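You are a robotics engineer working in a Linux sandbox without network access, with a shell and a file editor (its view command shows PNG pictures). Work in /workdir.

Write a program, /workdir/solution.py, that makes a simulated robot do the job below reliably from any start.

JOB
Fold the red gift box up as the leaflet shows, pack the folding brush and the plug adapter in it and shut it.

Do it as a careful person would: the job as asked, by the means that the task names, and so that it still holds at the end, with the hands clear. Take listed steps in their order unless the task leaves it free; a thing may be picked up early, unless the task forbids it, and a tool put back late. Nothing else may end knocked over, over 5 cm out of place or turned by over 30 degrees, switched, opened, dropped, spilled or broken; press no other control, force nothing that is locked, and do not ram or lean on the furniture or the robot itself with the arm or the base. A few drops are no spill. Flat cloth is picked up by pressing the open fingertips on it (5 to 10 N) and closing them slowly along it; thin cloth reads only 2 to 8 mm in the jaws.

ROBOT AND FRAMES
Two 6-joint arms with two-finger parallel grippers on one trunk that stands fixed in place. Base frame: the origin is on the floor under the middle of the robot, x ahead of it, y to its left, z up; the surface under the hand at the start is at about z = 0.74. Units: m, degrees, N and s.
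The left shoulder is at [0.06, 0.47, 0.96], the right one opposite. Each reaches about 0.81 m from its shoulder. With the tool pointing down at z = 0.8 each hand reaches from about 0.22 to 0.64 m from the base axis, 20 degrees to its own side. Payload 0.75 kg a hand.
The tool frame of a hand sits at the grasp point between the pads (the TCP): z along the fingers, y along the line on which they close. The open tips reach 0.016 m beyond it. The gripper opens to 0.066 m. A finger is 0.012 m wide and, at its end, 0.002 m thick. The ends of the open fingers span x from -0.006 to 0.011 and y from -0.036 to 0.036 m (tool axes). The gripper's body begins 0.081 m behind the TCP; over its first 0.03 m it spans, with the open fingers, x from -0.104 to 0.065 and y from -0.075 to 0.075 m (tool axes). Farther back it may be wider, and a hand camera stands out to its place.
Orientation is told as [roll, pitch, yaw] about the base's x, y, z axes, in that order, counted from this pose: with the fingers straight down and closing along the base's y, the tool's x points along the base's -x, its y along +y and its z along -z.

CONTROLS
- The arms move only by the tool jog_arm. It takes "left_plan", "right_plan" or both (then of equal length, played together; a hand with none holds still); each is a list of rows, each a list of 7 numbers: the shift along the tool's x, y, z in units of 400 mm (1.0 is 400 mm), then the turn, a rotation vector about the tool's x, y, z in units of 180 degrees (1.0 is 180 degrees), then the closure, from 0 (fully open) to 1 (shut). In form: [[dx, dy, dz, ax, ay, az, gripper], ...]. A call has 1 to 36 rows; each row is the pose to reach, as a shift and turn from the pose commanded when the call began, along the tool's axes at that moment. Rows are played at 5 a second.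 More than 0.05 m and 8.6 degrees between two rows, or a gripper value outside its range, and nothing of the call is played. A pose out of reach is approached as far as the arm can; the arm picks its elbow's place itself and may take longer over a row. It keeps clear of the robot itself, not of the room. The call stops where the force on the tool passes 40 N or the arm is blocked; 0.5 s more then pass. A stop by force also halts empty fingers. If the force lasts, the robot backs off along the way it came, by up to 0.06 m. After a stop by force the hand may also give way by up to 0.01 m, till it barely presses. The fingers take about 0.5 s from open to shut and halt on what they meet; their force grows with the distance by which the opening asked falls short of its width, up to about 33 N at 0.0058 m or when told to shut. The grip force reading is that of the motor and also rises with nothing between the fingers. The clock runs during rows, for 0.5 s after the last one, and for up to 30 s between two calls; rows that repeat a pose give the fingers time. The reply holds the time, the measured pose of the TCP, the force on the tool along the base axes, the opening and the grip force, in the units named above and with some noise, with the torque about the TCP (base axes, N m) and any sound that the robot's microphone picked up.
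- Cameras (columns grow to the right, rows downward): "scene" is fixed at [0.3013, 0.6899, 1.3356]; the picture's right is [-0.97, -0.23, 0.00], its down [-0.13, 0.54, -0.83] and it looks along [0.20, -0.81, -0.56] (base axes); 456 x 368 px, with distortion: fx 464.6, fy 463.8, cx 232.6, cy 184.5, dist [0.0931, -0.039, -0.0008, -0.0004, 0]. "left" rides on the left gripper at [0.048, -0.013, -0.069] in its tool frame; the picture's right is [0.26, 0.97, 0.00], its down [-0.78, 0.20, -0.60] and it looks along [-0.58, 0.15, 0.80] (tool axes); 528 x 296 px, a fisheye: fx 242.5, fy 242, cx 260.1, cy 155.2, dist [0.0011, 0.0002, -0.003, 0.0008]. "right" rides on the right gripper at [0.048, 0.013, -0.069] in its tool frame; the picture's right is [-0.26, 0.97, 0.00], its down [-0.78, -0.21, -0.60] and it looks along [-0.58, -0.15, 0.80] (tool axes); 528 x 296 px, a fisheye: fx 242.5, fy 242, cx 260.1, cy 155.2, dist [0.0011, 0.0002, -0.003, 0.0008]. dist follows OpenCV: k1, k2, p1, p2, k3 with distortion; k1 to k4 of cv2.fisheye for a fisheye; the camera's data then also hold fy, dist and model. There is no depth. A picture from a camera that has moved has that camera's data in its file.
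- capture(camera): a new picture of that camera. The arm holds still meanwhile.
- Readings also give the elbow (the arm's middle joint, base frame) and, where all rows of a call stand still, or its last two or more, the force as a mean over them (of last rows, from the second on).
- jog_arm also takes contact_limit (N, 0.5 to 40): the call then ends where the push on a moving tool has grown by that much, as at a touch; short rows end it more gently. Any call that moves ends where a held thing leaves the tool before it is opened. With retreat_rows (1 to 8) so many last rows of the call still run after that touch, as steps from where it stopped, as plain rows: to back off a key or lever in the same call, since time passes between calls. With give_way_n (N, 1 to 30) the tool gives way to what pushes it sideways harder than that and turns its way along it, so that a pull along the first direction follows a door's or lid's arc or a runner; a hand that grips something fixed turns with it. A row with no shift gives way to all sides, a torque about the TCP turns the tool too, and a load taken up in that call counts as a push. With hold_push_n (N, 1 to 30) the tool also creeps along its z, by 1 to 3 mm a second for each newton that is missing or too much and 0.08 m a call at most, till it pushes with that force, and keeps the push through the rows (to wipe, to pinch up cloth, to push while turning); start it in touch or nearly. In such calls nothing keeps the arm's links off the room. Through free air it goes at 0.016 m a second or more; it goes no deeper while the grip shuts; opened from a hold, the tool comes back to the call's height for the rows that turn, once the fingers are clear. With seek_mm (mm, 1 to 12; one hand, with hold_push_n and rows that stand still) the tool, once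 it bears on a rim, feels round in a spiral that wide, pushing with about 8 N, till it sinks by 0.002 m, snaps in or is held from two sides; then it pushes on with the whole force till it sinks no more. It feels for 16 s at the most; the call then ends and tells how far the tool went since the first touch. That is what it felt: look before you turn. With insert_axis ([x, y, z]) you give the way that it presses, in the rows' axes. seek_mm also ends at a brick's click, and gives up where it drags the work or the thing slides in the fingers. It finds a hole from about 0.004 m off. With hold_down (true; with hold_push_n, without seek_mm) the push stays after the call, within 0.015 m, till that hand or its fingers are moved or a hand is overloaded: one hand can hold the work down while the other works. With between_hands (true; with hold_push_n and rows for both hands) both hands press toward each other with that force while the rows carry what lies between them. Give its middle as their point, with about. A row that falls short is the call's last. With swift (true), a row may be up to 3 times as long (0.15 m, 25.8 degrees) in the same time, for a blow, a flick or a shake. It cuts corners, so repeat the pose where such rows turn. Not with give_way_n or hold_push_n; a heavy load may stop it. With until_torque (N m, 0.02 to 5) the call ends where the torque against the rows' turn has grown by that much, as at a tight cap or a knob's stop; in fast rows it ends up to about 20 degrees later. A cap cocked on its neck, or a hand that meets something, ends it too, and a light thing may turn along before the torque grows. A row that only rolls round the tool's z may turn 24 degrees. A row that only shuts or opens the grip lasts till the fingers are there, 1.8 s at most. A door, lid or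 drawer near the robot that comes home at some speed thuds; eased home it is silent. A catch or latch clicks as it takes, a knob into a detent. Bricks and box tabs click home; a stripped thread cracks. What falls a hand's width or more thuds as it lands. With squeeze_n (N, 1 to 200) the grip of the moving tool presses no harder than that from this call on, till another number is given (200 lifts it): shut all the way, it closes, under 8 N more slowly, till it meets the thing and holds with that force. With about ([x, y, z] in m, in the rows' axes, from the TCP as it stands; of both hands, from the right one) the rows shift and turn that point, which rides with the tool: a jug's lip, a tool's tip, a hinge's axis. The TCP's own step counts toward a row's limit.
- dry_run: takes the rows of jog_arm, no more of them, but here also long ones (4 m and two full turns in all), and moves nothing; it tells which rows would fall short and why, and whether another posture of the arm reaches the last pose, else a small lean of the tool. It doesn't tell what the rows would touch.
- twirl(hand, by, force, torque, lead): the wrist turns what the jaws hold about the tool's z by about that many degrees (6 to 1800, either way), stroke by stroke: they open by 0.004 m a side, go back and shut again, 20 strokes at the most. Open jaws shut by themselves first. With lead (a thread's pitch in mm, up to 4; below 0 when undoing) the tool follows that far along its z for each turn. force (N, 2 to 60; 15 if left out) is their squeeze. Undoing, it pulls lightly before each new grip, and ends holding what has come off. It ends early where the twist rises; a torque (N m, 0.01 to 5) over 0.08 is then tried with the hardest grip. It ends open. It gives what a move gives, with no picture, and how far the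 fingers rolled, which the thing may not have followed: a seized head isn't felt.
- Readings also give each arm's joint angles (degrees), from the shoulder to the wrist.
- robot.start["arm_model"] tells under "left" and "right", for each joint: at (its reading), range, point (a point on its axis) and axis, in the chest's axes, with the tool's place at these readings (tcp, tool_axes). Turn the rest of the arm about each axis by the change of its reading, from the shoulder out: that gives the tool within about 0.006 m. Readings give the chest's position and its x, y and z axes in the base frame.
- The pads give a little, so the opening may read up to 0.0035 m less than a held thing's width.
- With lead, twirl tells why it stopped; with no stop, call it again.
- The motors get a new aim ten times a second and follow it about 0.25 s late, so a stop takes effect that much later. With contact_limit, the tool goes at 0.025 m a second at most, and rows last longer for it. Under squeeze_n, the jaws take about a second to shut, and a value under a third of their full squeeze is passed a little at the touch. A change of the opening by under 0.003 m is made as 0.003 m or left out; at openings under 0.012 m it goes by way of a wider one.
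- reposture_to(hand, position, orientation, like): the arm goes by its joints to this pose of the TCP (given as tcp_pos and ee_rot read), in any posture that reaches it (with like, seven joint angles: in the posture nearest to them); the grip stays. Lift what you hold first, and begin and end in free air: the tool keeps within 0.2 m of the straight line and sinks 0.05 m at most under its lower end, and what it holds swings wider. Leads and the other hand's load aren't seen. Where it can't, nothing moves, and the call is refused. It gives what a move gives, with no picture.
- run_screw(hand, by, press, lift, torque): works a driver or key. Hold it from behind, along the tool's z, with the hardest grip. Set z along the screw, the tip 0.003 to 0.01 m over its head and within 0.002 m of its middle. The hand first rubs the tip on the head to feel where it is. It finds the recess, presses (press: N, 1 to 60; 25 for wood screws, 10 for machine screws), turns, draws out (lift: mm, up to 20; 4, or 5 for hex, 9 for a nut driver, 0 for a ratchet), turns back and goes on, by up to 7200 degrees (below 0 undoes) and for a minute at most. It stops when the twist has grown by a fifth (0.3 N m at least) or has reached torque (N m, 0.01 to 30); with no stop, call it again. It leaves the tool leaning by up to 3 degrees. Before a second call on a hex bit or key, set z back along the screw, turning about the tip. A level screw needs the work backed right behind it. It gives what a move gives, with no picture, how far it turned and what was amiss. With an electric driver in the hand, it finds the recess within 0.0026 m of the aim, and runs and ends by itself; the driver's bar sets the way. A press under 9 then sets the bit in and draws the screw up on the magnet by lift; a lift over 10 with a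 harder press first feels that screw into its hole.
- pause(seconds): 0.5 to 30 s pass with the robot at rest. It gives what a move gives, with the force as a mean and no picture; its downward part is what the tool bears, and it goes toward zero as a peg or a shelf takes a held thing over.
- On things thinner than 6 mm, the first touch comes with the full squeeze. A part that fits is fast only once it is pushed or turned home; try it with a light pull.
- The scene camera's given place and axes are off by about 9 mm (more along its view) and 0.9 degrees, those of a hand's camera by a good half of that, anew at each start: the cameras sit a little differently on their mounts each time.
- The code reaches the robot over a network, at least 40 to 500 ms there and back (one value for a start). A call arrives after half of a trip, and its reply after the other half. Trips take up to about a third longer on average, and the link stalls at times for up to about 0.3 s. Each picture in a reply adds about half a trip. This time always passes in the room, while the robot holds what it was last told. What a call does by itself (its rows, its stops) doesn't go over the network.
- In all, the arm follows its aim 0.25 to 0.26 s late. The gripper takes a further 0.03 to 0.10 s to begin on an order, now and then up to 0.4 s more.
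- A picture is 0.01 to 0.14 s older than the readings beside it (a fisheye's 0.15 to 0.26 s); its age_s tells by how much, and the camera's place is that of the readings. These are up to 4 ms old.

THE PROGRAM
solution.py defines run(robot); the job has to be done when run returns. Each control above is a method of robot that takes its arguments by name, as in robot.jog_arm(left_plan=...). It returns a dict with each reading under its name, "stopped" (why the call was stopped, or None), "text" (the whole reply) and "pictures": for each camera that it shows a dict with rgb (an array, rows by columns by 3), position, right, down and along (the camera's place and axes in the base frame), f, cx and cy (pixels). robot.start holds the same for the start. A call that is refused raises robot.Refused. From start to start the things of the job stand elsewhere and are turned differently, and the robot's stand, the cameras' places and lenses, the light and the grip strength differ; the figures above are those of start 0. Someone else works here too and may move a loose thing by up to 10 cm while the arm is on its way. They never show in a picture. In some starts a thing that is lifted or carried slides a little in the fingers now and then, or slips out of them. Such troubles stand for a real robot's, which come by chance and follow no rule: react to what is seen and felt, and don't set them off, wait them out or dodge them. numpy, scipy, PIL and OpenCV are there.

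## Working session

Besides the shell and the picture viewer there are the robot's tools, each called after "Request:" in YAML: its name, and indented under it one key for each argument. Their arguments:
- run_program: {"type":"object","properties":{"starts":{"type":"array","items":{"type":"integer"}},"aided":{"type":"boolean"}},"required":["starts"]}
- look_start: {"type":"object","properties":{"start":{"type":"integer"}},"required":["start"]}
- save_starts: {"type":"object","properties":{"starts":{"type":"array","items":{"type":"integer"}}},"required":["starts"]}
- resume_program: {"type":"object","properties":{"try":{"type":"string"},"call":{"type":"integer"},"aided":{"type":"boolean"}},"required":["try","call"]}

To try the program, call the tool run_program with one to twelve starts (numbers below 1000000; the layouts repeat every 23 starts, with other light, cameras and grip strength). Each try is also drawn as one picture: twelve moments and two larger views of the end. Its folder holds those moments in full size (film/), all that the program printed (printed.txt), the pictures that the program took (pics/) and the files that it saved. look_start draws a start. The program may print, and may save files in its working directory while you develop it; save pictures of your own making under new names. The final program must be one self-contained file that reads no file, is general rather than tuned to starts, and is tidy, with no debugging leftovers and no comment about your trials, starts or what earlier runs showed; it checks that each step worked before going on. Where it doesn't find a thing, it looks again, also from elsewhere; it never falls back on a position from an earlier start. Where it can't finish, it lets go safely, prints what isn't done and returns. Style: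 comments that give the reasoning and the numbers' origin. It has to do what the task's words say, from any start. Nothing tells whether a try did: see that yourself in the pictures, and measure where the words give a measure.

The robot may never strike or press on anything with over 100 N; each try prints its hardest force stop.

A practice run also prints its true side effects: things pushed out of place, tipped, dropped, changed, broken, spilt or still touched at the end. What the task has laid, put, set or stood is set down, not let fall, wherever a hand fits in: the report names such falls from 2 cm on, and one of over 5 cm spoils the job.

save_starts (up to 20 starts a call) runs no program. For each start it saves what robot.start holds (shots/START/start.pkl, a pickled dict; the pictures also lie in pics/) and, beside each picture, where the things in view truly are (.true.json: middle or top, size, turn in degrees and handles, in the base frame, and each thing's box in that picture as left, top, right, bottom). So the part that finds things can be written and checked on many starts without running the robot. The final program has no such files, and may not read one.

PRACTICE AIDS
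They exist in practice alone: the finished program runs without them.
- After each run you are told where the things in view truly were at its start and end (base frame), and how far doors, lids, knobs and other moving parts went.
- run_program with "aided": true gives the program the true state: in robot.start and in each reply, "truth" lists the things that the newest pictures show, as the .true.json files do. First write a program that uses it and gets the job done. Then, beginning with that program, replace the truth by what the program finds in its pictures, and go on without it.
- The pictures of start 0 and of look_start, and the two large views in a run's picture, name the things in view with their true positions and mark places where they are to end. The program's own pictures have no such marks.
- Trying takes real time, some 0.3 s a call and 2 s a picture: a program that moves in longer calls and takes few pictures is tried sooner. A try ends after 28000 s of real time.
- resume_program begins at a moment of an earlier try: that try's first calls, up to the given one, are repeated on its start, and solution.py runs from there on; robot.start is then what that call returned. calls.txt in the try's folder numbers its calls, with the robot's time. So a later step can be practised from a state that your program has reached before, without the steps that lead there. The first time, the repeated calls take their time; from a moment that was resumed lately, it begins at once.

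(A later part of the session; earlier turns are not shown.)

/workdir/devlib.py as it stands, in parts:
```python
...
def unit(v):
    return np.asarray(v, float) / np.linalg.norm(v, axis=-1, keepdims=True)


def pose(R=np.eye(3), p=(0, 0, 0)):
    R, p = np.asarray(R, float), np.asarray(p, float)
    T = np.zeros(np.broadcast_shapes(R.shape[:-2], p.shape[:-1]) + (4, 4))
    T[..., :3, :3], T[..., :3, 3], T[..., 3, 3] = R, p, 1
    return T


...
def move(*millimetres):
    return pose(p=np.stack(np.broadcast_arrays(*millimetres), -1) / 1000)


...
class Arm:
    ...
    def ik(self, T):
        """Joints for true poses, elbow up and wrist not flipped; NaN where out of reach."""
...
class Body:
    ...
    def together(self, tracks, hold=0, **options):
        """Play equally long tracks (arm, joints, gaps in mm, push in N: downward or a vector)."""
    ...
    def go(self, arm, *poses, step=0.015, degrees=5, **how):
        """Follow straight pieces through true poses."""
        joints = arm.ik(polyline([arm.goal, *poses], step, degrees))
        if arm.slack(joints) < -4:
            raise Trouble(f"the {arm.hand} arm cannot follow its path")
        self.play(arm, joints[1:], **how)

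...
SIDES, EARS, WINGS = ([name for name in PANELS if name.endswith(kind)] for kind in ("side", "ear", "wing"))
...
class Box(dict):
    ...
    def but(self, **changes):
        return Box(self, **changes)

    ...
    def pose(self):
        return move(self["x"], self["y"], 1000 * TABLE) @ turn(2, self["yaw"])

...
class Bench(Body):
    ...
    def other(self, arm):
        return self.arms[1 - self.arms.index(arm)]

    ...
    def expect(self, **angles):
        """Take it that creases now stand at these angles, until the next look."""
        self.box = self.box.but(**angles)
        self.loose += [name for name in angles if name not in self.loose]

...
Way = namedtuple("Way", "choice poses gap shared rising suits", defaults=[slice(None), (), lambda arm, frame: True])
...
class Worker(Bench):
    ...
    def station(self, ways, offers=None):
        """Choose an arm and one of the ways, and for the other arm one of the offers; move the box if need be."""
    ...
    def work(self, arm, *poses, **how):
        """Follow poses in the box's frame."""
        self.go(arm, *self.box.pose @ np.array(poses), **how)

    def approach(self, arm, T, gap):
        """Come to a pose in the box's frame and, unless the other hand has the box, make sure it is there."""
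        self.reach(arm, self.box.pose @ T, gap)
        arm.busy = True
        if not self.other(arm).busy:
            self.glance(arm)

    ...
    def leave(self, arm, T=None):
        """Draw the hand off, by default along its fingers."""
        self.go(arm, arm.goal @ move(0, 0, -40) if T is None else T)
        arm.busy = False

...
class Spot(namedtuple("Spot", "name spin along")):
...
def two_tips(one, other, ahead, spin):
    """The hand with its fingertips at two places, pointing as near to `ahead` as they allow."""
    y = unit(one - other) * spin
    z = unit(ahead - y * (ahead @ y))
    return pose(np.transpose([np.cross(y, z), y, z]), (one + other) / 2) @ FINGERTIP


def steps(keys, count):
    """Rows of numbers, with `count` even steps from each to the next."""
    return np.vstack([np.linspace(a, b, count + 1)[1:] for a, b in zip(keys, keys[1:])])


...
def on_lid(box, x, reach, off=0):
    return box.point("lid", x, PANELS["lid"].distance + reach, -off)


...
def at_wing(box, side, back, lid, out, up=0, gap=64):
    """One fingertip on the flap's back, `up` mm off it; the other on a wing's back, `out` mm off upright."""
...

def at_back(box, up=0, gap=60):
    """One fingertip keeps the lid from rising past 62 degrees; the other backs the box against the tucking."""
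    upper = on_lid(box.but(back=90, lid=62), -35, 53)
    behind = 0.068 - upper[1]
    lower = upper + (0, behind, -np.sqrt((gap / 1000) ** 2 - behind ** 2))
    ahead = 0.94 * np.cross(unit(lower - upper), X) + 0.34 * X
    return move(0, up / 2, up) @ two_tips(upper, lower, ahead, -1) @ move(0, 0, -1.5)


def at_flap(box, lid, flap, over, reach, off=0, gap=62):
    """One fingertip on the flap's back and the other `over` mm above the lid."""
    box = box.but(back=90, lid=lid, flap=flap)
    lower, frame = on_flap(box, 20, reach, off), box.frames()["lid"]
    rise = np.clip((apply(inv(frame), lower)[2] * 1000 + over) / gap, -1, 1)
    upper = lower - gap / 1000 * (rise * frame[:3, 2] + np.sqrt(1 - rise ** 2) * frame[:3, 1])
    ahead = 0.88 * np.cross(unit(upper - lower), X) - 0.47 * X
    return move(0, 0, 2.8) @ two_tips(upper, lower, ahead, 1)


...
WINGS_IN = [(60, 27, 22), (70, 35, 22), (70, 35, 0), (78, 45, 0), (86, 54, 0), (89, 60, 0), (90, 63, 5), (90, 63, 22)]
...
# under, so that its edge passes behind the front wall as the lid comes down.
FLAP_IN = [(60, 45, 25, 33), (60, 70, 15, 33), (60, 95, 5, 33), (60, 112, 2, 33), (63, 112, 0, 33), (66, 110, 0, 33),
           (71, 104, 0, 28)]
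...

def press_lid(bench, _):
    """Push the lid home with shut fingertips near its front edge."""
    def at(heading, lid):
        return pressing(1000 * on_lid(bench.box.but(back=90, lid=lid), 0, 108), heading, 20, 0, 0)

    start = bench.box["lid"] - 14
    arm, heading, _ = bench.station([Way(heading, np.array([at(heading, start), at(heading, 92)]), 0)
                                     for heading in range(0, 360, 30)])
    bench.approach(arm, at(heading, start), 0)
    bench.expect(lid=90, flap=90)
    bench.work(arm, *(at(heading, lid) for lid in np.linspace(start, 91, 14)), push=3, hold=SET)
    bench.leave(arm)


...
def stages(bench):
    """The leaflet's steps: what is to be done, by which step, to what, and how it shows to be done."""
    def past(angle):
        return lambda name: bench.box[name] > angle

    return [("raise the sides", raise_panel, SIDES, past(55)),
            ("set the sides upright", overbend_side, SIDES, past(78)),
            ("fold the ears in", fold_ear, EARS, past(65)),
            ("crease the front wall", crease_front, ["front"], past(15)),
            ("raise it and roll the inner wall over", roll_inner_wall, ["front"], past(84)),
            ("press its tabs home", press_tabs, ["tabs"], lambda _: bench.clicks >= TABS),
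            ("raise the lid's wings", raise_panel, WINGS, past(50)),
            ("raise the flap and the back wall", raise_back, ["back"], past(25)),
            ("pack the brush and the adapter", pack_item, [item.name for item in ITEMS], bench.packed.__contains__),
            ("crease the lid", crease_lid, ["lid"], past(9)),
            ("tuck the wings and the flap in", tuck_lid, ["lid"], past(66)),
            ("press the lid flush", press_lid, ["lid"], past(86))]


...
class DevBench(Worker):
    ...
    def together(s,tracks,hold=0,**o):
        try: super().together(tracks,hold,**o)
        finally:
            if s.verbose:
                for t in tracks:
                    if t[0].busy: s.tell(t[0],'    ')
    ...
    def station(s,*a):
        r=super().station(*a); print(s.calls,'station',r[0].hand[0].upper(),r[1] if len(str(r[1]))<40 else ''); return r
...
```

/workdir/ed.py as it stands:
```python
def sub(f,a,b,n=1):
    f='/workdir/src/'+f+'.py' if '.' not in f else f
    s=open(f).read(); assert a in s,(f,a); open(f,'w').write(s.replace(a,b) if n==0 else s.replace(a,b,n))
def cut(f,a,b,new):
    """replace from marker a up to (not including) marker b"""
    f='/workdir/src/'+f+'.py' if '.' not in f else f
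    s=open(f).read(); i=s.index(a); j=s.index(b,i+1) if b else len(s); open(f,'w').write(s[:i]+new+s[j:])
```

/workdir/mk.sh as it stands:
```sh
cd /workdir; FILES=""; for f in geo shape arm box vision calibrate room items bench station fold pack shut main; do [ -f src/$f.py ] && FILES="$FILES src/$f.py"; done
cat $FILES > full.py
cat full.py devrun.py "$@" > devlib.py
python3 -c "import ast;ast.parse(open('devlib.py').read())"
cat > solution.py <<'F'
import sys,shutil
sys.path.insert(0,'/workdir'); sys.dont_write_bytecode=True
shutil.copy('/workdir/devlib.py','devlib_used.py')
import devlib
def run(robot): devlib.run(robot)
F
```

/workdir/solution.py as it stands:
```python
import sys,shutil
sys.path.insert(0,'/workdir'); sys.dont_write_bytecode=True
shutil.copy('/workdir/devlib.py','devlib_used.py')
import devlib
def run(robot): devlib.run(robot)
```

```bash
cd /workdir; cat src/vision.py; cat devrun.py
```

```text
# ------------------------------------------------------------ seeing the box
# The box is found by laying its model on the red in the pictures: first by area, which
# works from far off, then edge by edge, which is good to a fraction of a pixel.

def edge_table():
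    """All panels' borders in 5 mm pieces: panel number, start, middle, direction, and whether red."""
    rows = []
    for number, panel in enumerate(PANELS.values()):
        starts, ways = border(panel.corners, 5)
        rows.append((np.full(len(starts), number), starts / 1000, (starts + np.roll(starts, -1, 0)) / 2000, ways))
    number, starts, middles, ways = map(np.concatenate, zip(*rows))
    # Edges cut across the flutes show the brown core, so only the face beside them is red.
    return number, starts, middles, np.c_[ways, 0 * number], np.abs(ways[:, 1]) < 0.5


EDGE_PANEL, EDGE_START, EDGE_MIDDLE, EDGE_WAY, EDGE_RED = edge_table()
EDGE_CUTS = np.flatnonzero(np.diff(EDGE_PANEL)) + 1


class View:
    """A picture, the camera's true pose, and which pixels are surely card or surely not."""

    def __init__(self, pic, camera, robot_parts=()):
        self.pic, self.camera = pic, camera
        self.rgb = cv2.GaussianBlur(pic["rgb"].astype(np.float32), (0, 0), 0.7)
        self.size = np.array(self.rgb.shape[1::-1])
        self.red = self.rgb[..., 0] - self.rgb[..., 1:].max(2)
        self.open = 1.0 - cv2.dilate(self.hull(robot_parts), np.ones((15, 15)))
        if pic["model"] == "fisheye":         # its picture ends in a circle
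            rows, columns = np.indices(self.open.shape)
            self.open[np.hypot(columns - pic["cx"], rows - pic["cy"]) > 1.05 * pic["f"]] = 0
        # Card has 0.5 to 0.6 of this share, lit or in shadow; wood and a warmly lit mat stay under 0.27.
        share = self.red / (self.rgb[..., 0] + 25)
        light = self.rgb[..., 1:].mean(2)
        clear = (share < 0.23) & (light > 0.25 * np.percentile(light, 92))
        self.vote = (self.open * (1.0 * (share > 0.33) - clear)).astype(np.float32)

    def fill(self, polygons, zoom=1):
        mask = np.zeros(self.size[::-1] * zoom, np.uint8)
        for polygon in polygons:
            corners = ((np.clip(polygon, -900, 1500) + 0.5) * zoom - 0.5) * 16
            cv2.fillPoly(mask, [corners.round().astype(np.int32)], 1, shift=4)
        return mask

    def hull(self, bodies):
        """The pixels that convex bodies cover, each given by points of the room."""
        bodies = [apply(inv(self.camera), points) for points in bodies]
        return self.fill([cv2.convexHull(project(self.pic, p[p[:, 2] > 0.01]).astype(np.float32))[:, 0]
                          for p in bodies if (p[:, 2] > 0.01).any()])

    def pixels(self, points):
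        """Where points of the room appear, and whether that is within the picture and not behind the robot."""
        points = apply(inv(self.camera), points)
        uv = project(self.pic, points)
        within = (points[..., 2] > 0.01) & (uv > 2).all(-1) & (uv < self.size - 3).all(-1)
        column, row = np.moveaxis(np.clip(uv, 0, self.size - 1).astype(int), -1, 0)
        return uv, within & (self.open[row, column] > 0)

    def at(self, image, points):
        """An image's values at a table of points of the room; NaN where they aren't seen."""
        uv, seen = self.pixels(points)
        return np.where(seen, sample(image, uv), np.nan)


def panel_frames(box, camera):
    return inv(camera) @ box.pose @ np.array(list(box.frames().values()))


def on_panels(frames, number, points):
    return (frames[number, :3, :3] @ points[..., None])[..., 0] + frames[number, :3, 3]


def edge_height(frames, depth):
    """Height in the flat card of the red edge: depth 0 is the face toward the camera, 1 the other."""
    inner_face_seen = inv(frames)[EDGE_PANEL, 2, 3] > 0
    return np.where(inner_face_seen, 1 - depth * EDGE_RED, depth * EDGE_RED) * CARD / 1000


def silhouette(view, frames, depths=(0,), zoom=1):
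    polygons = []
    for depth in depths:
        points = on_panels(frames, EDGE_PANEL, np.c_[EDGE_START, edge_height(frames, depth)])
        polygons += [uv for uv, z in zip(np.split(project(view.pic, points), EDGE_CUTS),
                                         np.split(points[:, 2], EDGE_CUTS)) if z.max() > 0]
    return view.fill(polygons, zoom)


def outline(view, frames):
    """The model's edge points that lie on its outline: panel number, flat place, pixel, outward normal."""
    mask = silhouette(view, frames, (0, 0.5, 1), zoom=3)
    keep = np.r_[np.ones_like(EDGE_RED), EDGE_RED]
    number, way = np.r_[EDGE_PANEL, EDGE_PANEL][keep], np.r_[EDGE_WAY, EDGE_WAY][keep]
    flat = np.vstack([np.c_[EDGE_MIDDLE, edge_height(frames, depth)] for depth in (0, 1)])[keep]
    points = on_panels(frames, number, flat)
    uv = project(view.pic, points)
    along = project(view.pic, on_panels(frames, number, flat + way / 1000)) - uv
    normal = unit(along[:, ::-1] * (1, -1) + 1e-9)
    free = [sample(mask, (uv[:, None] + k * normal[:, None] * [[0.6], [3], [5]] + 0.5) * 3 - 0.5).max(1) == 0
            for k in (1, -1)]
    ok = (free[0] != free[1]) & (points[:, 2] > 0.01) & (uv > 4).all(1) & (uv < view.size - 5).all(1)
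    return number[ok], flat[ok], uv[ok], (normal * np.where(free[0], 1, -1)[:, None])[ok]


def match(view, frames, reach):
    """For each outline point the nearest step from card to background, up to `reach` pixels away."""
    number, flat, uv, normal = outline(view, frames)
    if not len(uv):
        return number, flat, uv, normal
    steps = np.arange(-reach - 3, reach + 3.1, 0.5)
    line = uv[:, None] + normal[:, None] * steps[:, None]
    red, vote, offsets = sample(view.red, line), sample(view.vote, line), steps[6:-6]
    drop = (red[:, 4:-8] - red[:, 8:-4]) * (vote[:, :-12] > 0.5) * (vote[:, 12:] < -0.5)
    best = np.clip(np.argmax(drop * (1 - 0.4 * np.abs(offsets) / reach), 1), 1, len(offsets) - 2)
    a, b, c = (drop[np.arange(len(uv)), best + k] for k in (-1, 0, 1))
    offset = offsets[best] + np.clip(0.25 * (a - c) / (a - 2 * b + c - 1e-9), -0.25, 0.25)
    ok = (b > 8) & (a > 0) & (c > 0) & (b >= a) & (b >= c)
    return number[ok], flat[ok], (uv + normal * offset[:, None])[ok], normal[ok]


def climb(score, x, count, sizes):
    """Compass search in the first `count` numbers of x."""
    best = score(x)
    for size in sizes:
        for _ in range(8):
            before = best
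            for step in np.vstack([np.eye(len(x))[:count], -np.eye(len(x))[:count]]) * size:
                value = score(x + step)
                if value > best:
                    best, x = value, x + step
            if best == before:
                break
    return x


def fit_area(views, state, x, count, scans=()):
    """Fit by area. state(x) gives the panels' frames in each view; x is in standard deviations."""
    areas = [max(silhouette(view, frames).sum(), 2000) for view, frames in zip(views, state(x))]

    def score(x):
        covered = [cv2.sumElems(view.vote * silhouette(view, frames))[0] for view, frames in zip(views, state(x))]
        return np.mean(np.divide(covered, areas)) - 0.001 * np.abs(x).sum()

    x = climb(score, x, count, (2, 1))
    for i, values in scans:
        x = max([x] + [np.where(np.arange(len(x)) == i, value, x) for value in values], key=score)
    return climb(score, x, count, (1, 0.5, 0.25))


def fit_edges(views, state, x, reaches=(10, 5, 3, 2)):
    """Fit by edges. Gives x, its information matrix, and how many points of the outline were met."""
    for reach in reaches:
        found = [match(view, frames, reach) for view, frames in zip(views, state(x))]

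        def misses(x):
            return np.concatenate([((project(view.pic, on_panels(frames, number, flat)) - uv) * normal).sum(1)
                                   for view, frames, (number, flat, uv, normal) in zip(views, state(x), found)] + [x])

        fit = least_squares(misses, x, loss="cauchy", f_scale=max(reach / 4, 0.7), max_nfev=6)
        x = fit.x
    return x, fit.jac.T @ fit.jac, int((np.abs(fit.fun[:-len(x)]) < 1.5).sum())


def mismatch(views, box):
    """Card missing well inside the model's outline, or seen just outside it, as a share of its area."""
    wrong = area = 0
    for view in views:
        mask = silhouette(view, panel_frames(box, view.camera), (0, 1))
        inner, outer, around = (op(mask, np.ones((n, n))) for op, n in ((cv2.erode, 5), (cv2.dilate, 5), (cv2.dilate, 41)))
        if box["back"]:           # from then on the items may hide the floor
            inner &= 1 - view.hull([apply(box.pose, lattice((-86, -56, 3), (86, 64, 28), 20))])
        wrong += np.sum(inner * (view.vote < 0)) + np.sum((around - outer) * (view.vote > 0))
        area += np.sum(mask * view.open)
    return wrong / area if area > 1500 else 1.0


def see_box(views, box, loose=(), shift=12.0):
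    """Fit the box to the views. It may have shifted (mm); `loose` creases may be at any angle."""
    spread = {"x": shift, "y": shift, "yaw": shift / 3, **dict.fromkeys(loose, 12.0)}
    count = len(spread)
    # A crease that was never bent is flat; the others may have crept by a few degrees.
    spread.update({name: 2.0 for name in PANELS if box[name] and name not in spread})

    def model(x):
        values = {name: box[name] + spread[name] * value for name, value in zip(spread, x)}
        return box.but(**{name: min(max(value, -45), 115) if name in PANELS else value for name, value in values.items()})

    def state(x):
        return [panel_frames(model(x), view.camera) for view in views]

    scans = [(3 + i, (np.arange(-15, 111, 15) - box[name]) / spread[name]) for i, name in enumerate(loose)]
    return model(fit_edges(views, state, fit_area(views, state, np.zeros(len(spread)), count, scans))[0])


def locate_camera(view, box):
    """The camera's pose in the box's frame and its information matrix, or None if too little is seen."""
    spread = np.array([0.03, 0.03, 0.03, 0.01, 0.01, 0.01])

    def state(x):
        return [panel_frames(box, view.camera @ twist(x * spread))]

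    x, information, met = fit_edges([view], state, fit_area([view], state, np.zeros(6), 6), (20, 10, 5, 3, 2))
    if met < 60:
        return None
    return inv(box.pose) @ view.camera @ twist(x * spread), information / np.outer(spread, spread)


def search_box(views, box, distance, angle):
    """The place within that distance (mm) and angle at which most of the model lies on red, and that share."""
    points = np.random.default_rng(0).permutation(box.points())
    votes = [cv2.blur(view.vote, (5, 5)) for view in views]

    def best_near(x, y, yaw, ticks, count):
        x, y = np.add(list(product(ticks, ticks)), (x, y)).T
        placed = apply(box.but(x=x, y=y, yaw=yaw).pose, points[:count])
        shares = np.clip(np.nansum([view.at(v, placed) for view, v in zip(views, votes)], 0), -1, 1).mean(1)
        return shares.max(), x[shares.argmax()], y[shares.argmax()], yaw

    coarse = [best_near(box["x"], box["y"], box["yaw"] + yaw, np.arange(-distance, distance + 1, 20), 250)
              for yaw in range(-angle, angle + 1, 12)]
    share, x, y, yaw = max(best_near(x, y, yaw + more, np.arange(-24, 25, 6), 2000)
                           for _, x, y, yaw in sorted(coarse)[-6:] for more in (-4, 0, 4))
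    return box.but(x=x, y=y, yaw=wrap(yaw)), share

# ======================= dev wrapper
import pickle,os,sys,traceback,time
np.set_printoptions(linewidth=200,suppress=True,precision=1)
NAMES={'lid':'lid','lid flap':'flap','back wall':'back','left lid wing':'left_wing','right lid wing':'right_wing','left front ear':'left_front_ear','right front ear':'right_front_ear','left back ear':'left_back_ear','right back ear':'right_back_ear','left side':'left_side','right side':'right_side','front wall':'front','wall top':'rim','inner wall':'inner'}
SHORT={n:(''.join(w[0] for w in n.split('_')).upper() if '_' in n else n) for n in PANELS}
PIV={'lid':(0,123.8),'flap':(0,246.6),'back':(0,66.5),'left_wing':(-87,185.5),'right_wing':(87,185.5),'left_front_ear':(-120.7,-63.2),'right_front_ear':(120.7,-63.2),'left_back_ear':(-120.7,63.2),'right_back_ear':(120.7,63.2),'left_side':(-91.5,0),'right_side':(91.5,0),'front':(0,-66.5),'rim':(0,-123.5),'inner':(0,-130.5)}
def truth_box(things,old=None,guess=None):
    T={t['name'].replace('red gift box ',''):t for t in things}
    B=Box(old or {}); parts={NAMES[k]:t for k,t in T.items() if k in NAMES}
    for n,t in parts.items(): B[n]=t['now']
    t=T.get('red gift box')
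    if t: B.update(x=t['centre'][0]*1000,y=t['centre'][1]*1000,yaw=t['yaw'])
    if 'inside' in T: B['yaw']=T['inside']['yaw']
    ref=guess or old
    if ref and abs(wrap(B['yaw']-ref['yaw']))>135: B['yaw']=wrap(B['yaw']+180)
    def known(n): return n=='base' or (n in parts and known(PANELS[n][0]))
    use=[n for n in parts if known(PANELS[n][0])]
    if use:
        x0=np.array([B['x'],B['y'],B['yaw']],float)
        def res(x):
            b=B.but(x=x[0],y=x[1],yaw=x[2]); fr=b.frames(); F=b.pose
            return np.r_[np.concatenate([(apply(F@fr[n],mm(*PIV[n],1.5))-parts[n]['pivot'])[:2]*1000 for n in use]),(x-x0)*([1,1,1] if t else [.001,.001,.01])]
        x=least_squares(res,x0,max_nfev=5).x; B.update(x=x[0],y=x[1],yaw=x[2])
    B.seen=set(parts); B.lift=(t['centre'][2]-.7415,t.get('tilt')) if t else None
    return B
def brief(B,skip=True):
    return '(%.0f %.0f %.1f) '%(B['x'],B['y'],B['yaw'])+' '.join('%s%s%.0f'%(SHORT[n],'=' if n in getattr(B,'seen',PANELS) else '~',B[n]) for n in PANELS if n!='base' and abs(B[n])>1.5 and not(skip and n in SIDES+EARS+['front'] and abs(B[n]-88)<4.6) and not(skip and n in('rim','inner') and abs(B['inner']-99)<5 and abs(B['rim']-82)<5))+(' UP%.0f,%s'%(B.lift[0]*1000,B.lift[1]) if getattr(B,'lift',None) and (B.lift[0]>.0015 or (B.lift[1] or 0)>1) else '')
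class DevBench(Worker):
    def __init__(s,robot):
        s.calls=0; s.log=[]; s.seen=robot.start.get('truth',[]); s._tb=None; s._old=None; s.npic=0; s.wall=0
        super().__init__(robot)
    def call(s,control,**k):
        t=time.time(); r=super().call(control,**k); s.calls+=1; s.wall+=time.time()-t
        if 'truth' in r: s.seen=r['truth']; s._old=s._tb or s._old; s._tb=None
        for l in r['text'].split('\n'):
            if any(w in l for w in('heard','stopped','short')) and 'truth' not in l: print('   ',s.calls,'NOTE',l[:200])
        return r
    def view(s,arm=None):
        v=super().view(arm); s.npic+=1
        s.log.append(dict(call=s.calls,pic={k:(x.hand if k=='arm' and x else x) for k,x in v.pic.items()},camera=v.camera,open=np.packbits(v.open>0),truth=s.seen,box=s.box and dict(s.box),err=[a.err for a in s.arms]))
        return v
    @property
    def true(s):
        if s._tb is None: s._tb=truth_box(s.seen,s._old,s.box)
        return s._tb
    def tell(s,a,tag=''):
        if not s.seen: print(s.calls,tag,a.hand[0],'gap %.1f'%a.gap); return
        F=inv(s.box.pose); T=F@a.now; D=F@a.goal
        P=apply(inv(s.true.pose)@a.now,np.array([[3,k*a.gap/2,16] for k in(1,-1)])/1000)*1000
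        f=lambda v,n=0:','.join('%.*f'%(n,x) for x in v)
        print(s.calls,tag,a.hand[0],'off',f((T[:3,3]-D[:3,3])*1000),'tips',f(P[0],1),f(P[1],1),'F',f(F[:3,:3]@a.force),'gap %.1f'%a.gap,brief(s.true))
    def mark(s,name):
        rb,lg=s.robot,s.log; s.robot=None; s.log=[]
        pickle.dump(s,open('ck_%s_%d.pkl'%(name,s.calls),'wb')); s.robot,s.log=rb,lg; print('MARK',name,s.calls,'pics',s.npic,'wall %.0f cpu %.0f sim %.0f'%(s.wall,time.process_time(),s.reply['time_s']))
    def diff(s):
        if not s.seen: return brief(s.box)
        B,T=s.box,s.true
        return brief(B)+' | err %.0f %.0f %.1f '%(B['x']-T['x'],B['y']-T['y'],wrap(B['yaw']-T['yaw']))+' '.join('%s%+.0f'%(SHORT[n],B[n]-T[n]) for n in T.seen if abs(B[n]-T[n])>(3.5 if n not in ('rim','inner') else 8))+(' UP%.0f,%s'%(T.lift[0]*1000,T.lift[1]) if T.lift and (T.lift[0]>.0015 or (T.lift[1] or 0)>1) else '')
    verbose=False
    def together(s,tracks,hold=0,**o):
        try: super().together(tracks,hold,**o)
        finally:
            if s.verbose:
                for t in tracks:
                    if t[0].busy: s.tell(t[0],'    ')
    def look(s):
        MM.clear()
        try: super().look()
        finally: print(s.calls,'look',' '.join(MM),s.diff())
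    def glance(s,arm,*a):
        MM.clear(); B=s.box
        try: super().glance(arm,*a)
        finally: print(s.calls,' glance',arm.hand[0],' '.join(MM),'%.1f %.1f %.1f'%tuple(s.box[k]-B[k] for k in('x','y','yaw')),s.diff().split('|')[-1] if s.loose else '')
    def station(s,*a):
        r=super().station(*a); print(s.calls,'station',r[0].hand[0].upper(),r[1] if len(str(r[1]))<40 else ''); return r
    def shift_box(s,goal,sc):
        super().shift_box(goal,sc); print(s.calls,' shifted',s.diff())
    def grip(s,arm,*a,**k):
        g=super().grip(arm,*a,**k); s.tell(arm,'  grip'); return g
    def anchor(s,*a):
        B=s.box; super().anchor(*a); print(s.calls,'  anchor %.1f %.1f'%(s.box['x']-B['x'],s.box['y']-B['y']),s.diff().split('|')[-1])
MM=[]; _mm=mismatch
def mismatch(*a):
    r=_mm(*a); MM.append('%.3f'%r); return r
_fi=find_item
def find_item(*a):
    r=_fi(*a); print('   find',a[0].name[:4],'%.2f'%r[1],r[0][:2,3]*1000); return r
def chain(b,resumed,upto=99):
    if not resumed: b.survey(b.calibrate()); print(b.diff(),'edge %.3f'%b.edge); b.stage=0; b.mark('s0')
    for k,(what,step,names,done) in enumerate(stages(b)):
        if b.stage<=k<upto:
            print('==',k,what); b.persist(step,names,done); b.stage=k+1; b.mark('s%d'%(k+1))
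def run(robot):
    sys.stdout=open('dev.txt','w',buffering=1)
    if robot.start['time_s']>0.5: b=pickle.load(open('/workdir/resume.pkl','rb')); b.robot=robot; b.__dict__.setdefault('clicks',0)
    else: b=DevBench(robot)
    try: body(b,robot.start['time_s']>0.5)
    except Exception: traceback.print_exc(file=sys.stdout)
    finally: pickle.dump(b.log,open('log.pkl','wb'))
```

```bash
cd /workdir; cat > /tmp/e.py <<'EOF'
from ed import *
cut('shut','def at_back(','def at_flap(','''def at_back(box, lid, up=0, gap=60):
    """One fingertip keeps the lid from rising past that angle; the other backs the box against the tucking."""
    upper = on_lid(box.but(back=90, lid=lid), -35, 53)
    behind = 0.0665 - upper[1]
    lower = upper + (0, behind, -np.sqrt((gap / 1000) ** 2 - behind ** 2))
    ahead = 0.94 * np.cross(unit(lower - upper), X) + 0.34 * X
    return move(0, up / 2, up) @ two_tips(upper, lower, ahead, -1) @ move(0, 0, -1.5)


''')
cut('shut','FLAP_IN = ','def press_lid(','''FLAP_IN = [(60, 70, 15, 33), (60, 95, 5, 33), (60, 117, 2, 33), (63, 117, 0, 33), (66, 114, 0, 33), (71, 106, 0, 28)]


def tuck_lid(bench, _):
    """Both hands bring the lid over with its wings pressed in; then one holds it and one tucks the flap."""
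    box = bench.box
    wings_in = box["back"] > 72 and box["lid"] > 42
    keys = WINGS_IN[-1:] if wings_in else [(box["back"] - 10, box["lid"], 22), (box["back"], box["lid"], 22), *WINGS_IN]
    flap_keys = [(60, min(box["flap"], 60), 25, 33), *FLAP_IN]

    def cup(side, keys, up=0):
        return np.array([at_wing(box, side, *key, up) for key in keys])

    tucking = [at_flap(box, *flap_keys[0], off=5), *(at_flap(box, *key) for key in flap_keys)]
    backing = [at_back(box, 62, 30), at_back(box, 62), at_back(box, 86)]
    tucker = bench.station([Way(None, np.array([*cup(1, keys), *cup(1, keys[-1:], 25), *tucking]), 64, slice(0))],
                           [Way(None, np.array([*cup(-1, keys), *cup(-1, keys[-1:], 25), *backing]), 64)])[0]
    backer = bench.other(tucker)
    if not wings_in:
        bench.approach(tucker, cup(1, keys)[0], 64)
        bench.approach(backer, cup(-1, keys)[0], 64)
        bench.expect(back=90, lid=63, **dict.fromkeys(WINGS, 90))
        for k in range(len(keys) - 1):
            bench.together([(arm, arm.ik(bench.box.pose @ cup(side, steps(keys[k:k + 2], 7))), None, 0.0)
                            for side, arm in ((1, tucker), (-1, backer))], hold=1)
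        bench.work(backer, *cup(-1, keys[-1:], 25))
    bench.approach(backer, backing[0], 60)
    bench.expect(back=90, lid=63)
    bench.work(backer, backing[1], step=0.005, hold=1)
    if not wings_in:
        bench.work(tucker, *cup(1, keys[-1:], 25))
    bench.approach(tucker, tucking[0], 62)
    bench.expect(lid=84, flap=92)
    inward = bench.box.pose[:3, 1]
    for start, end in zip(flap_keys, flap_keys[1:]):
        push = 2 * inward * (end[1] > 80) - 3 * Z * (end[2] < 1)
        bench.work(tucker, *(at_flap(box, *key) for key in steps([start, end], 5)), push=push, hold=1)
    # The flap's edge is only 10 mm down yet: the lid would spring up with the finger that leaves it.
    bench.work(backer, at_back(box, 73), step=0.003, push=2, hold=1)
    away = pose(p=0.01 * (Z - inward)) @ tucker.goal
    bench.go(tucker, away, move(0, 0, 25) @ away, step=0.005)
    bench.leave(tucker)
    bench.work(backer, *(at_back(box, lid) for lid in np.linspace(75, 86, 6)), push=3, hold=3)
    bench.leave(backer, bench.box.pose @ at_back(box, 86, 45))


''')
sub('main','''            ("tuck the wings and the flap in", tuck_lid, ["lid"], past(66)),''','''            ("tuck the wings and the flap in", tuck_lid, ["flap"], past(82)),''')
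EOF
python3 /tmp/e.py; sh mk.sh exp.py; cp runs/083_start8/ck_s10_723.pkl resume.pkl; cat exp.py
```

```text
def body(b,resumed):
    b.verbose=True; chain(b,resumed,12)
```

Request:
resume_program:
  try: "083_start8"
  call: 723
  aided: true

```text
start 8: the program ran to its end; ended at 1665 s after 65 calls; force stops 0; side effects: none; picture: runs/084_start8/film.png
truly, at the start (base frame, m): red gift box middle [0.355, -0.144, 0.741], turned 2.0 degrees; folding brush middle [0.575, -0.019, 0.75], turned 47.0 degrees; red gift box inside top [0.355, -0.142, 0.743], turned 2.0 degrees; plug adapter middle [0.59, -0.214, 0.751], turned -128.0 degrees; red gift box lid middle [0.348, 0.041, 0.741], turned to -0.0 degrees (shut 90.0, open 0.0); red gift box back wall middle [0.352, -0.049, 0.741], turned to -0.0 degrees (shut 90.0, open 0.0); red gift box lid flap middle [0.344, 0.126, 0.741], turned to -0.0 degrees (shut 90.0, open 0.0); red gift box right lid wing middle [0.456, 0.049, 0.741], turned to 0.0 degrees (shut 90.0, open 0.0); red gift box left lid wing middle [0.24, 0.04, 0.741], turned to 0.0 degrees (shut 90.0, open 0.0); red gift box right back ear middle [0.472, -0.047, 0.741], turned to 0.0 degrees (shut 90.0, open 0.0); red gift box left back ear middle [0.232, -0.056, 0.741], turned to 0.0 degrees (shut 90.0, open 0.0); short finger middle [0.465, 0.195, 0.76], turned -90.0 degrees; red gift box inner wall middle [0.362, -0.302, 0.741], turned to -0.0 degrees (shut 90.0, open 0.0); red gift box wall top middle [0.361, -0.271, 0.741], turned to -0.0 degrees (shut 90.0, open 0.0); red gift box front wall middle [0.359, -0.239, 0.741], turned to -0.0 degrees (shut 90.0, open 0.0); red gift box right side middle [0.475, -0.139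, 0.741], turned to -0.0 degrees (shut 90.0, open 0.0)
truly, at the end (base frame, m): red gift box left lid wing middle [0.387, -0.032, 0.783], turned to 88.2 degrees (shut 90.0, open 0.0); red gift box right back ear middle [0.348, 0.125, 0.77], turned to 89.4 degrees (shut 90.0, open 0.0); red gift box left back ear middle [0.331, 0.001, 0.77], turned to 89.5 degrees (shut 90.0, open 0.0); red gift box left side middle [0.389, -0.037, 0.77], turned to 89.8 degrees (shut 90.0, open 0.0); red gift box right lid wing middle [0.411, 0.141, 0.783], turned to 88.0 degrees (shut 90.0, open 0.0); red gift box lid middle [0.394, 0.055, 0.804], turned to 87.8 degrees (shut 90.0, open 0.0); red gift box back wall middle [0.335, 0.063, 0.77], turned to 87.5 degrees (shut 90.0, open 0.0); red gift box right side middle [0.415, 0.145, 0.77], turned to 89.2 degrees (shut 90.0, open 0.0); red gift box wall top middle [0.465, 0.045, 0.799], turned to 81.2 degrees (shut 90.0, open 0.0); red gift box lid flap middle [0.456, 0.046, 0.785], turned to 91.2 degrees (shut 90.0, open 0.0); short finger middle [0.465, 0.195, 0.76], turned -90.0 degrees; red gift box inner wall middle [0.461, 0.046, 0.771], turned to 98.0 degrees (shut 90.0, open 0.0); long finger middle [0.465, 0.245, 0.766], turned -90.0 degrees; red gift box front wall middle [0.468, 0.045, 0.77], turned to 89.6 degrees (shut 90.0, open 0.0); long finger middle [0.515, 0.195, 0.766], turned -90.0 degrees; short finger middle [0.515, 0.245, 0.76], turned -90.0 degrees
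truly, parts that move: red gift box lid turns from 90 (shut) to 0 (open) degrees: -0 at the start, -0 to 87.8 on the way, 87.8 at the end; red gift box back wall turns from 90 (shut) to 0 (open) degrees: -0 at the start, -0 to 90.4 on the way, 87.5 at the end; red gift box lid flap turns from 90 (shut) to 0 (open) degrees: -0 at the start, -0 to 110.6 on the way, 91.2 at the end; red gift box right lid wing turns from 90 (shut) to 0 (open) degrees: 0 at the start, 0 to 94.6 on the way, 88 at the end; red gift box left lid wing turns from 90 (shut) to 0 (open) degrees: 0 at the start, 0 to 97 on the way, 88.2 at the end; red gift box right back ear turns from 90 (shut) to 0 (open) degrees: 0 at the start, 0 to 90 on the way, 89.4 at the end; red gift box left back ear turns from 90 (shut) to 0 (open) degrees: 0 at the start, 0 to 90 on the way, 89.5 at the end; red gift box inner wall turns from 90 (shut) to 0 (open) degrees: -0 at the start, -0 to 99.1 on the way, 98 at the end
```

```bash
cd /workdir; tail -n +14 runs/084_start8/dev.txt | cut -c1-190
```

```text
738   grip r off 0,0,-0 tips -92.3,-2.1,14.8 -94.5,-2.1,14.8 F -6,0,2 gap 2.2 (382 21 59.5) back=42 lid=12 flap=41 RW~64 LW=73
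739      r off -1,-2,0 tips -93.4,-1.7,15.1 -95.6,-1.7,15.1 F -10,1,1 gap 2.2 (400 52 79.9) back=42 lid=12 flap=41 RW~64 LW=73
740      r off -0,-0,1 tips -85.2,-1.9,15.9 -105.4,-2.0,15.9 F 9,-4,-3 gap 20.2 (400 52 79.8) back=42 lid=12 flap=41 RW~64 LW=73
741      r off -0,-1,-1 tips -85.2,-2.3,72.3 -105.4,-2.4,72.2 F -0,1,-3 gap 20.2 (400 52 79.8) back=42 lid=12 flap=41 RW~64 LW=73
741  shifted (401 49 79.8) back=41 lid=18 flap=38 RW=64 LW=78 | err 1 -3 0.0 lid+6 LW+5
744 station L None
748  glance l 0.007 1.1 -0.0 -0.2 
752      l off 0,-0,-0 tips 106.7,150.3,144.2 44.4,170.7,152.1 F 3,4,-0 gap 66.0 (400 52 79.9) back=48 lid=13 flap=42 RW=64 LW=73
752      r off -1,1,-3 tips -51.3,171.6,149.4 -111.7,152.3,142.3 F 1,1,-4 gap 63.8 (400 52 79.9) back=48 lid=13 flap=42 RW=64 LW=73
753      l off 1,0,0 tips 107.0,81.7,165.0 44.6,95.6,181.5 F 3,5,-1 gap 66.0 (400 52 79.8) back=70 lid=17 flap=42 RW=64 LW=73
753      r off 1,1,0 tips -49.7,96.6,181.2 -110.0,83.0,165.4 F -6,3,-0 gap 63.8 (400 52 79.8) back=70 lid=17 flap=42 RW=64 LW=73
754      l off 0,0,0 tips 106.0,38.1,160.5 43.6,46.1,180.5 F 2,7,0 gap 66.0 (400 52 79.8) back=84 lid=20 flap=42 RW=64 LW=73
754      r off -0,1,0 tips -50.6,47.5,179.9 -110.9,39.4,160.7 F -7,5,-0 gap 63.8 (400 52 79.8) back=84 lid=20 flap=42 RW=64 LW=73
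755      l off 3,-1,-1 tips 87.0,27.7,132.5 48.8,46.6,179.0 F 1,-0,1 gap 63.1 (402 51 80.0) back=81 lid=23 flap=41 RW=95 LW=97
755      r off -1,-2,0 tips -50.0,46.4,180.0 -88.8,27.0,132.8 F -0,0,3 gap 64.1 (402 51 80.0) back=81 lid=23 flap=41 RW=95 LW=97
756      l off 2,-1,1 tips 86.2,-1.6,114.7 48.0,2.7,164.8 F 2,7,1 gap 63.1 (402 50 79.9) back~81 lid=31 flap=41 RW=94 LW=97
756      r off -1,-2,1 tips -49.8,2.5,165.7 -88.4,-1.6,114.7 F -6,4,2 gap 64.1 (402 50 79.9) back~81 lid=31 flap=41 RW=94 LW=97
757      l off 3,-0,0 tips 85.6,-20.0,89.9 47.6,-31.3,138.9 F 3,8,2 gap 63.1 (404 51 79.7) back~81 lid=50 flap=41 RW=93 LW=96
757      r off 1,1,0 tips -49.5,-29.3,139.8 -88.2,-18.5,89.8 F -6,6,3 gap 64.1 (404 51 79.7) back~81 lid=50 flap=41 RW=93 LW=96
758      l off 3,-2,-0 tips 86.3,-27.6,75.1 48.5,-46.1,122.1 F 4,8,1 gap 63.1 (404 51 79.7) back~81 lid=59 flap=41 RW=92 LW=96
758      r off 0,0,0 tips -50.0,-44.1,122.7 -88.6,-25.6,75.0 F -6,5,2 gap 64.1 (404 51 79.7) back~81 lid=59 flap=41 RW=92 LW=96
759      l off 1,-1,1 tips 88.6,-30.6,73.3 45.9,-50.4,115.1 F 2,8,2 gap 62.9 (404 51 79.8) back~81 lid=62 flap=42 RW=88 LW=88
759      r off 0,-1,1 tips -50.2,-51.2,115.9 -93.3,-30.9,73.0 F -6,6,2 gap 64.1 (404 51 79.8) back~81 lid=62 flap=42 RW=88 LW=88
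760      l off -0,-0,1 tips 104.4,-41.8,96.7 44.7,-50.3,115.5 F 4,11,-0 gap 63.1 (404 51 79.8) back~81 lid=62 flap=42 RW=88 LW=88
760      r off 0,-2,1 tips -49.9,-52.3,116.0 -110.3,-43.2,96.6 F -8,7,0 gap 64.1 (404 51 79.8) back~81 lid=62 flap=42 RW=88 LW=88
761      r off 1,-0,-0 tips -49.7,-55.0,138.4 -110.0,-47.7,119.1 F -0,1,-4 gap 63.8 (404 51 79.8) back~81 lid=62 flap=42 RW=88 LW=88
762      r off -0,0,-0 tips -50.5,-54.8,188.4 -110.8,-47.1,169.1 F 0,1,-4 gap 63.8 (404 51 79.8) back~81 lid=62 flap=42 RW=88 LW=88
763      r off 1,1,0 tips -53.1,114.7,114.0 -53.6,68.4,152.1 F 7,0,-2 gap 60.0 (404 51 79.9) back~81 lid=62 flap=42 RW=88 LW=88
765      r off 0,-0,0 tips -37.5,83.1,77.9 -37.7,36.9,116.1 F -8,1,2 gap 60.0 (404 51 79.8) back=90 lid=62 flap=42 RW=88 LW=88
766      r off 0,0,1 tips -37.8,68.3,48.7 -37.6,22.1,87.1 F -5,1,3 gap 60.0 (404 51 79.7) back=90 lid=62 flap=42 RW=88 LW=88
767      l off -1,0,1 tips 104.0,-47.6,120.3 44.5,-54.9,139.4 F -1,-1,-3 gap 62.9 (403 51 79.7) back=90 lid=60 flap=42 RW=88 LW=88
768      l off -1,0,0 tips 104.2,-47.9,170.0 44.6,-55.0,189.0 F 3,9,-2 gap 62.9 (404 51 79.8) back=90 lid=60 flap=42 RW=88 LW=88
769      l off 0,0,1 tips 17.3,-11.2,188.5 17.0,-72.7,175.3 F -4,-11,0 gap 62.9 (404 51 79.8) back=90 lid=59 flap=42 RW=88 LW=88
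771      l off -0,0,-0 tips 16.8,-11.1,137.8 16.5,-72.6,124.5 F -1,-3,3 gap 62.9 (404 51 79.9) back=90 lid=59 flap=42 RW=88 LW=88
772      l off 0,-2,3 tips 16.2,-8.6,126.5 15.6,-68.3,106.1 F -5,-12,1 gap 63.1 (404 52 80.2) back=90 lid=61 flap=61 RW=88 LW=88
773      l off 1,-0,3 tips 16.5,5.8,107.0 15.6,-56.7,96.8 F -2,-11,-0 gap 63.4 (403 53 80.6) back=90 lid=61 flap=90 RW=88 LW=88
774      l off 2,-2,3 tips 17.1,15.1,96.0 15.4,-48.2,92.9 F -2,-10,-0 gap 63.4 (402 54 81.4) back=89 lid=61 flap=106 RW=88 LW=88
775      l off 2,-0,-2 tips 17.4,15.3,86.3 15.1,-47.9,82.3 F 3,4,3 gap 63.4 (402 54 81.7) back=88 lid=67 flap=111 RW=88 LW=88
776      l off 2,1,-3 tips 16.9,13.8,84.0 14.3,-49.0,75.7 F 4,5,2 gap 63.4 (402 54 81.7) back=88 lid=69 flap=110 RW=88 LW=88
777      l off 1,4,-2 tips 16.7,12.0,81.3 13.9,-51.0,71.1 F 5,8,4 gap 63.8 (402 54 81.7) back=89 lid=70 flap=109 RW=88 LW=88
778      r off 1,3,1 tips -36.9,69.8,45.2 -38.7,19.5,77.8 F -3,2,-1 gap 60.0 (402 54 81.8) back=90 lid=71 flap=109 RW=88 LW=88
779      l off 0,-1,1 tips 14.8,-4.0,118.9 12.1,-66.1,109.6 F 0,-1,-5 gap 62.9 (402 54 82.0) back=90 lid=70 flap=100 RW=88 LW=88
780      l off 1,-0,0 tips 33.5,-9.4,153.3 31.0,-71.5,143.8 F 0,0,-4 gap 62.9 (402 54 82.1) back=90 lid=70 flap=100 RW=88 LW=88
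781      r off 2,3,0 tips -36.2,70.0,37.0 -38.2,17.2,65.6 F -5,2,5 gap 60.0 (402 54 82.0) back=87 lid=88 flap=91 RW=88 LW=88
782      r off 2,-0,0 tips -35.3,89.4,81.8 -37.8,36.6,110.4 F 5,0,-3 gap 60.0 (402 54 82.1) back=88 lid=88 flap=91 RW=88 LW=88
788 look 0.005 0.005 (403 52 81.8) back=88 lid=88 flap=92 RW=90 LW=90 | err 1 -2 -0.2 
MARK s11 788 pics 120 wall 707 cpu 4 sim 1664
== 11 press the lid flush
MARK s12 788 pics 120 wall 707 cpu 4 sim 1664
```

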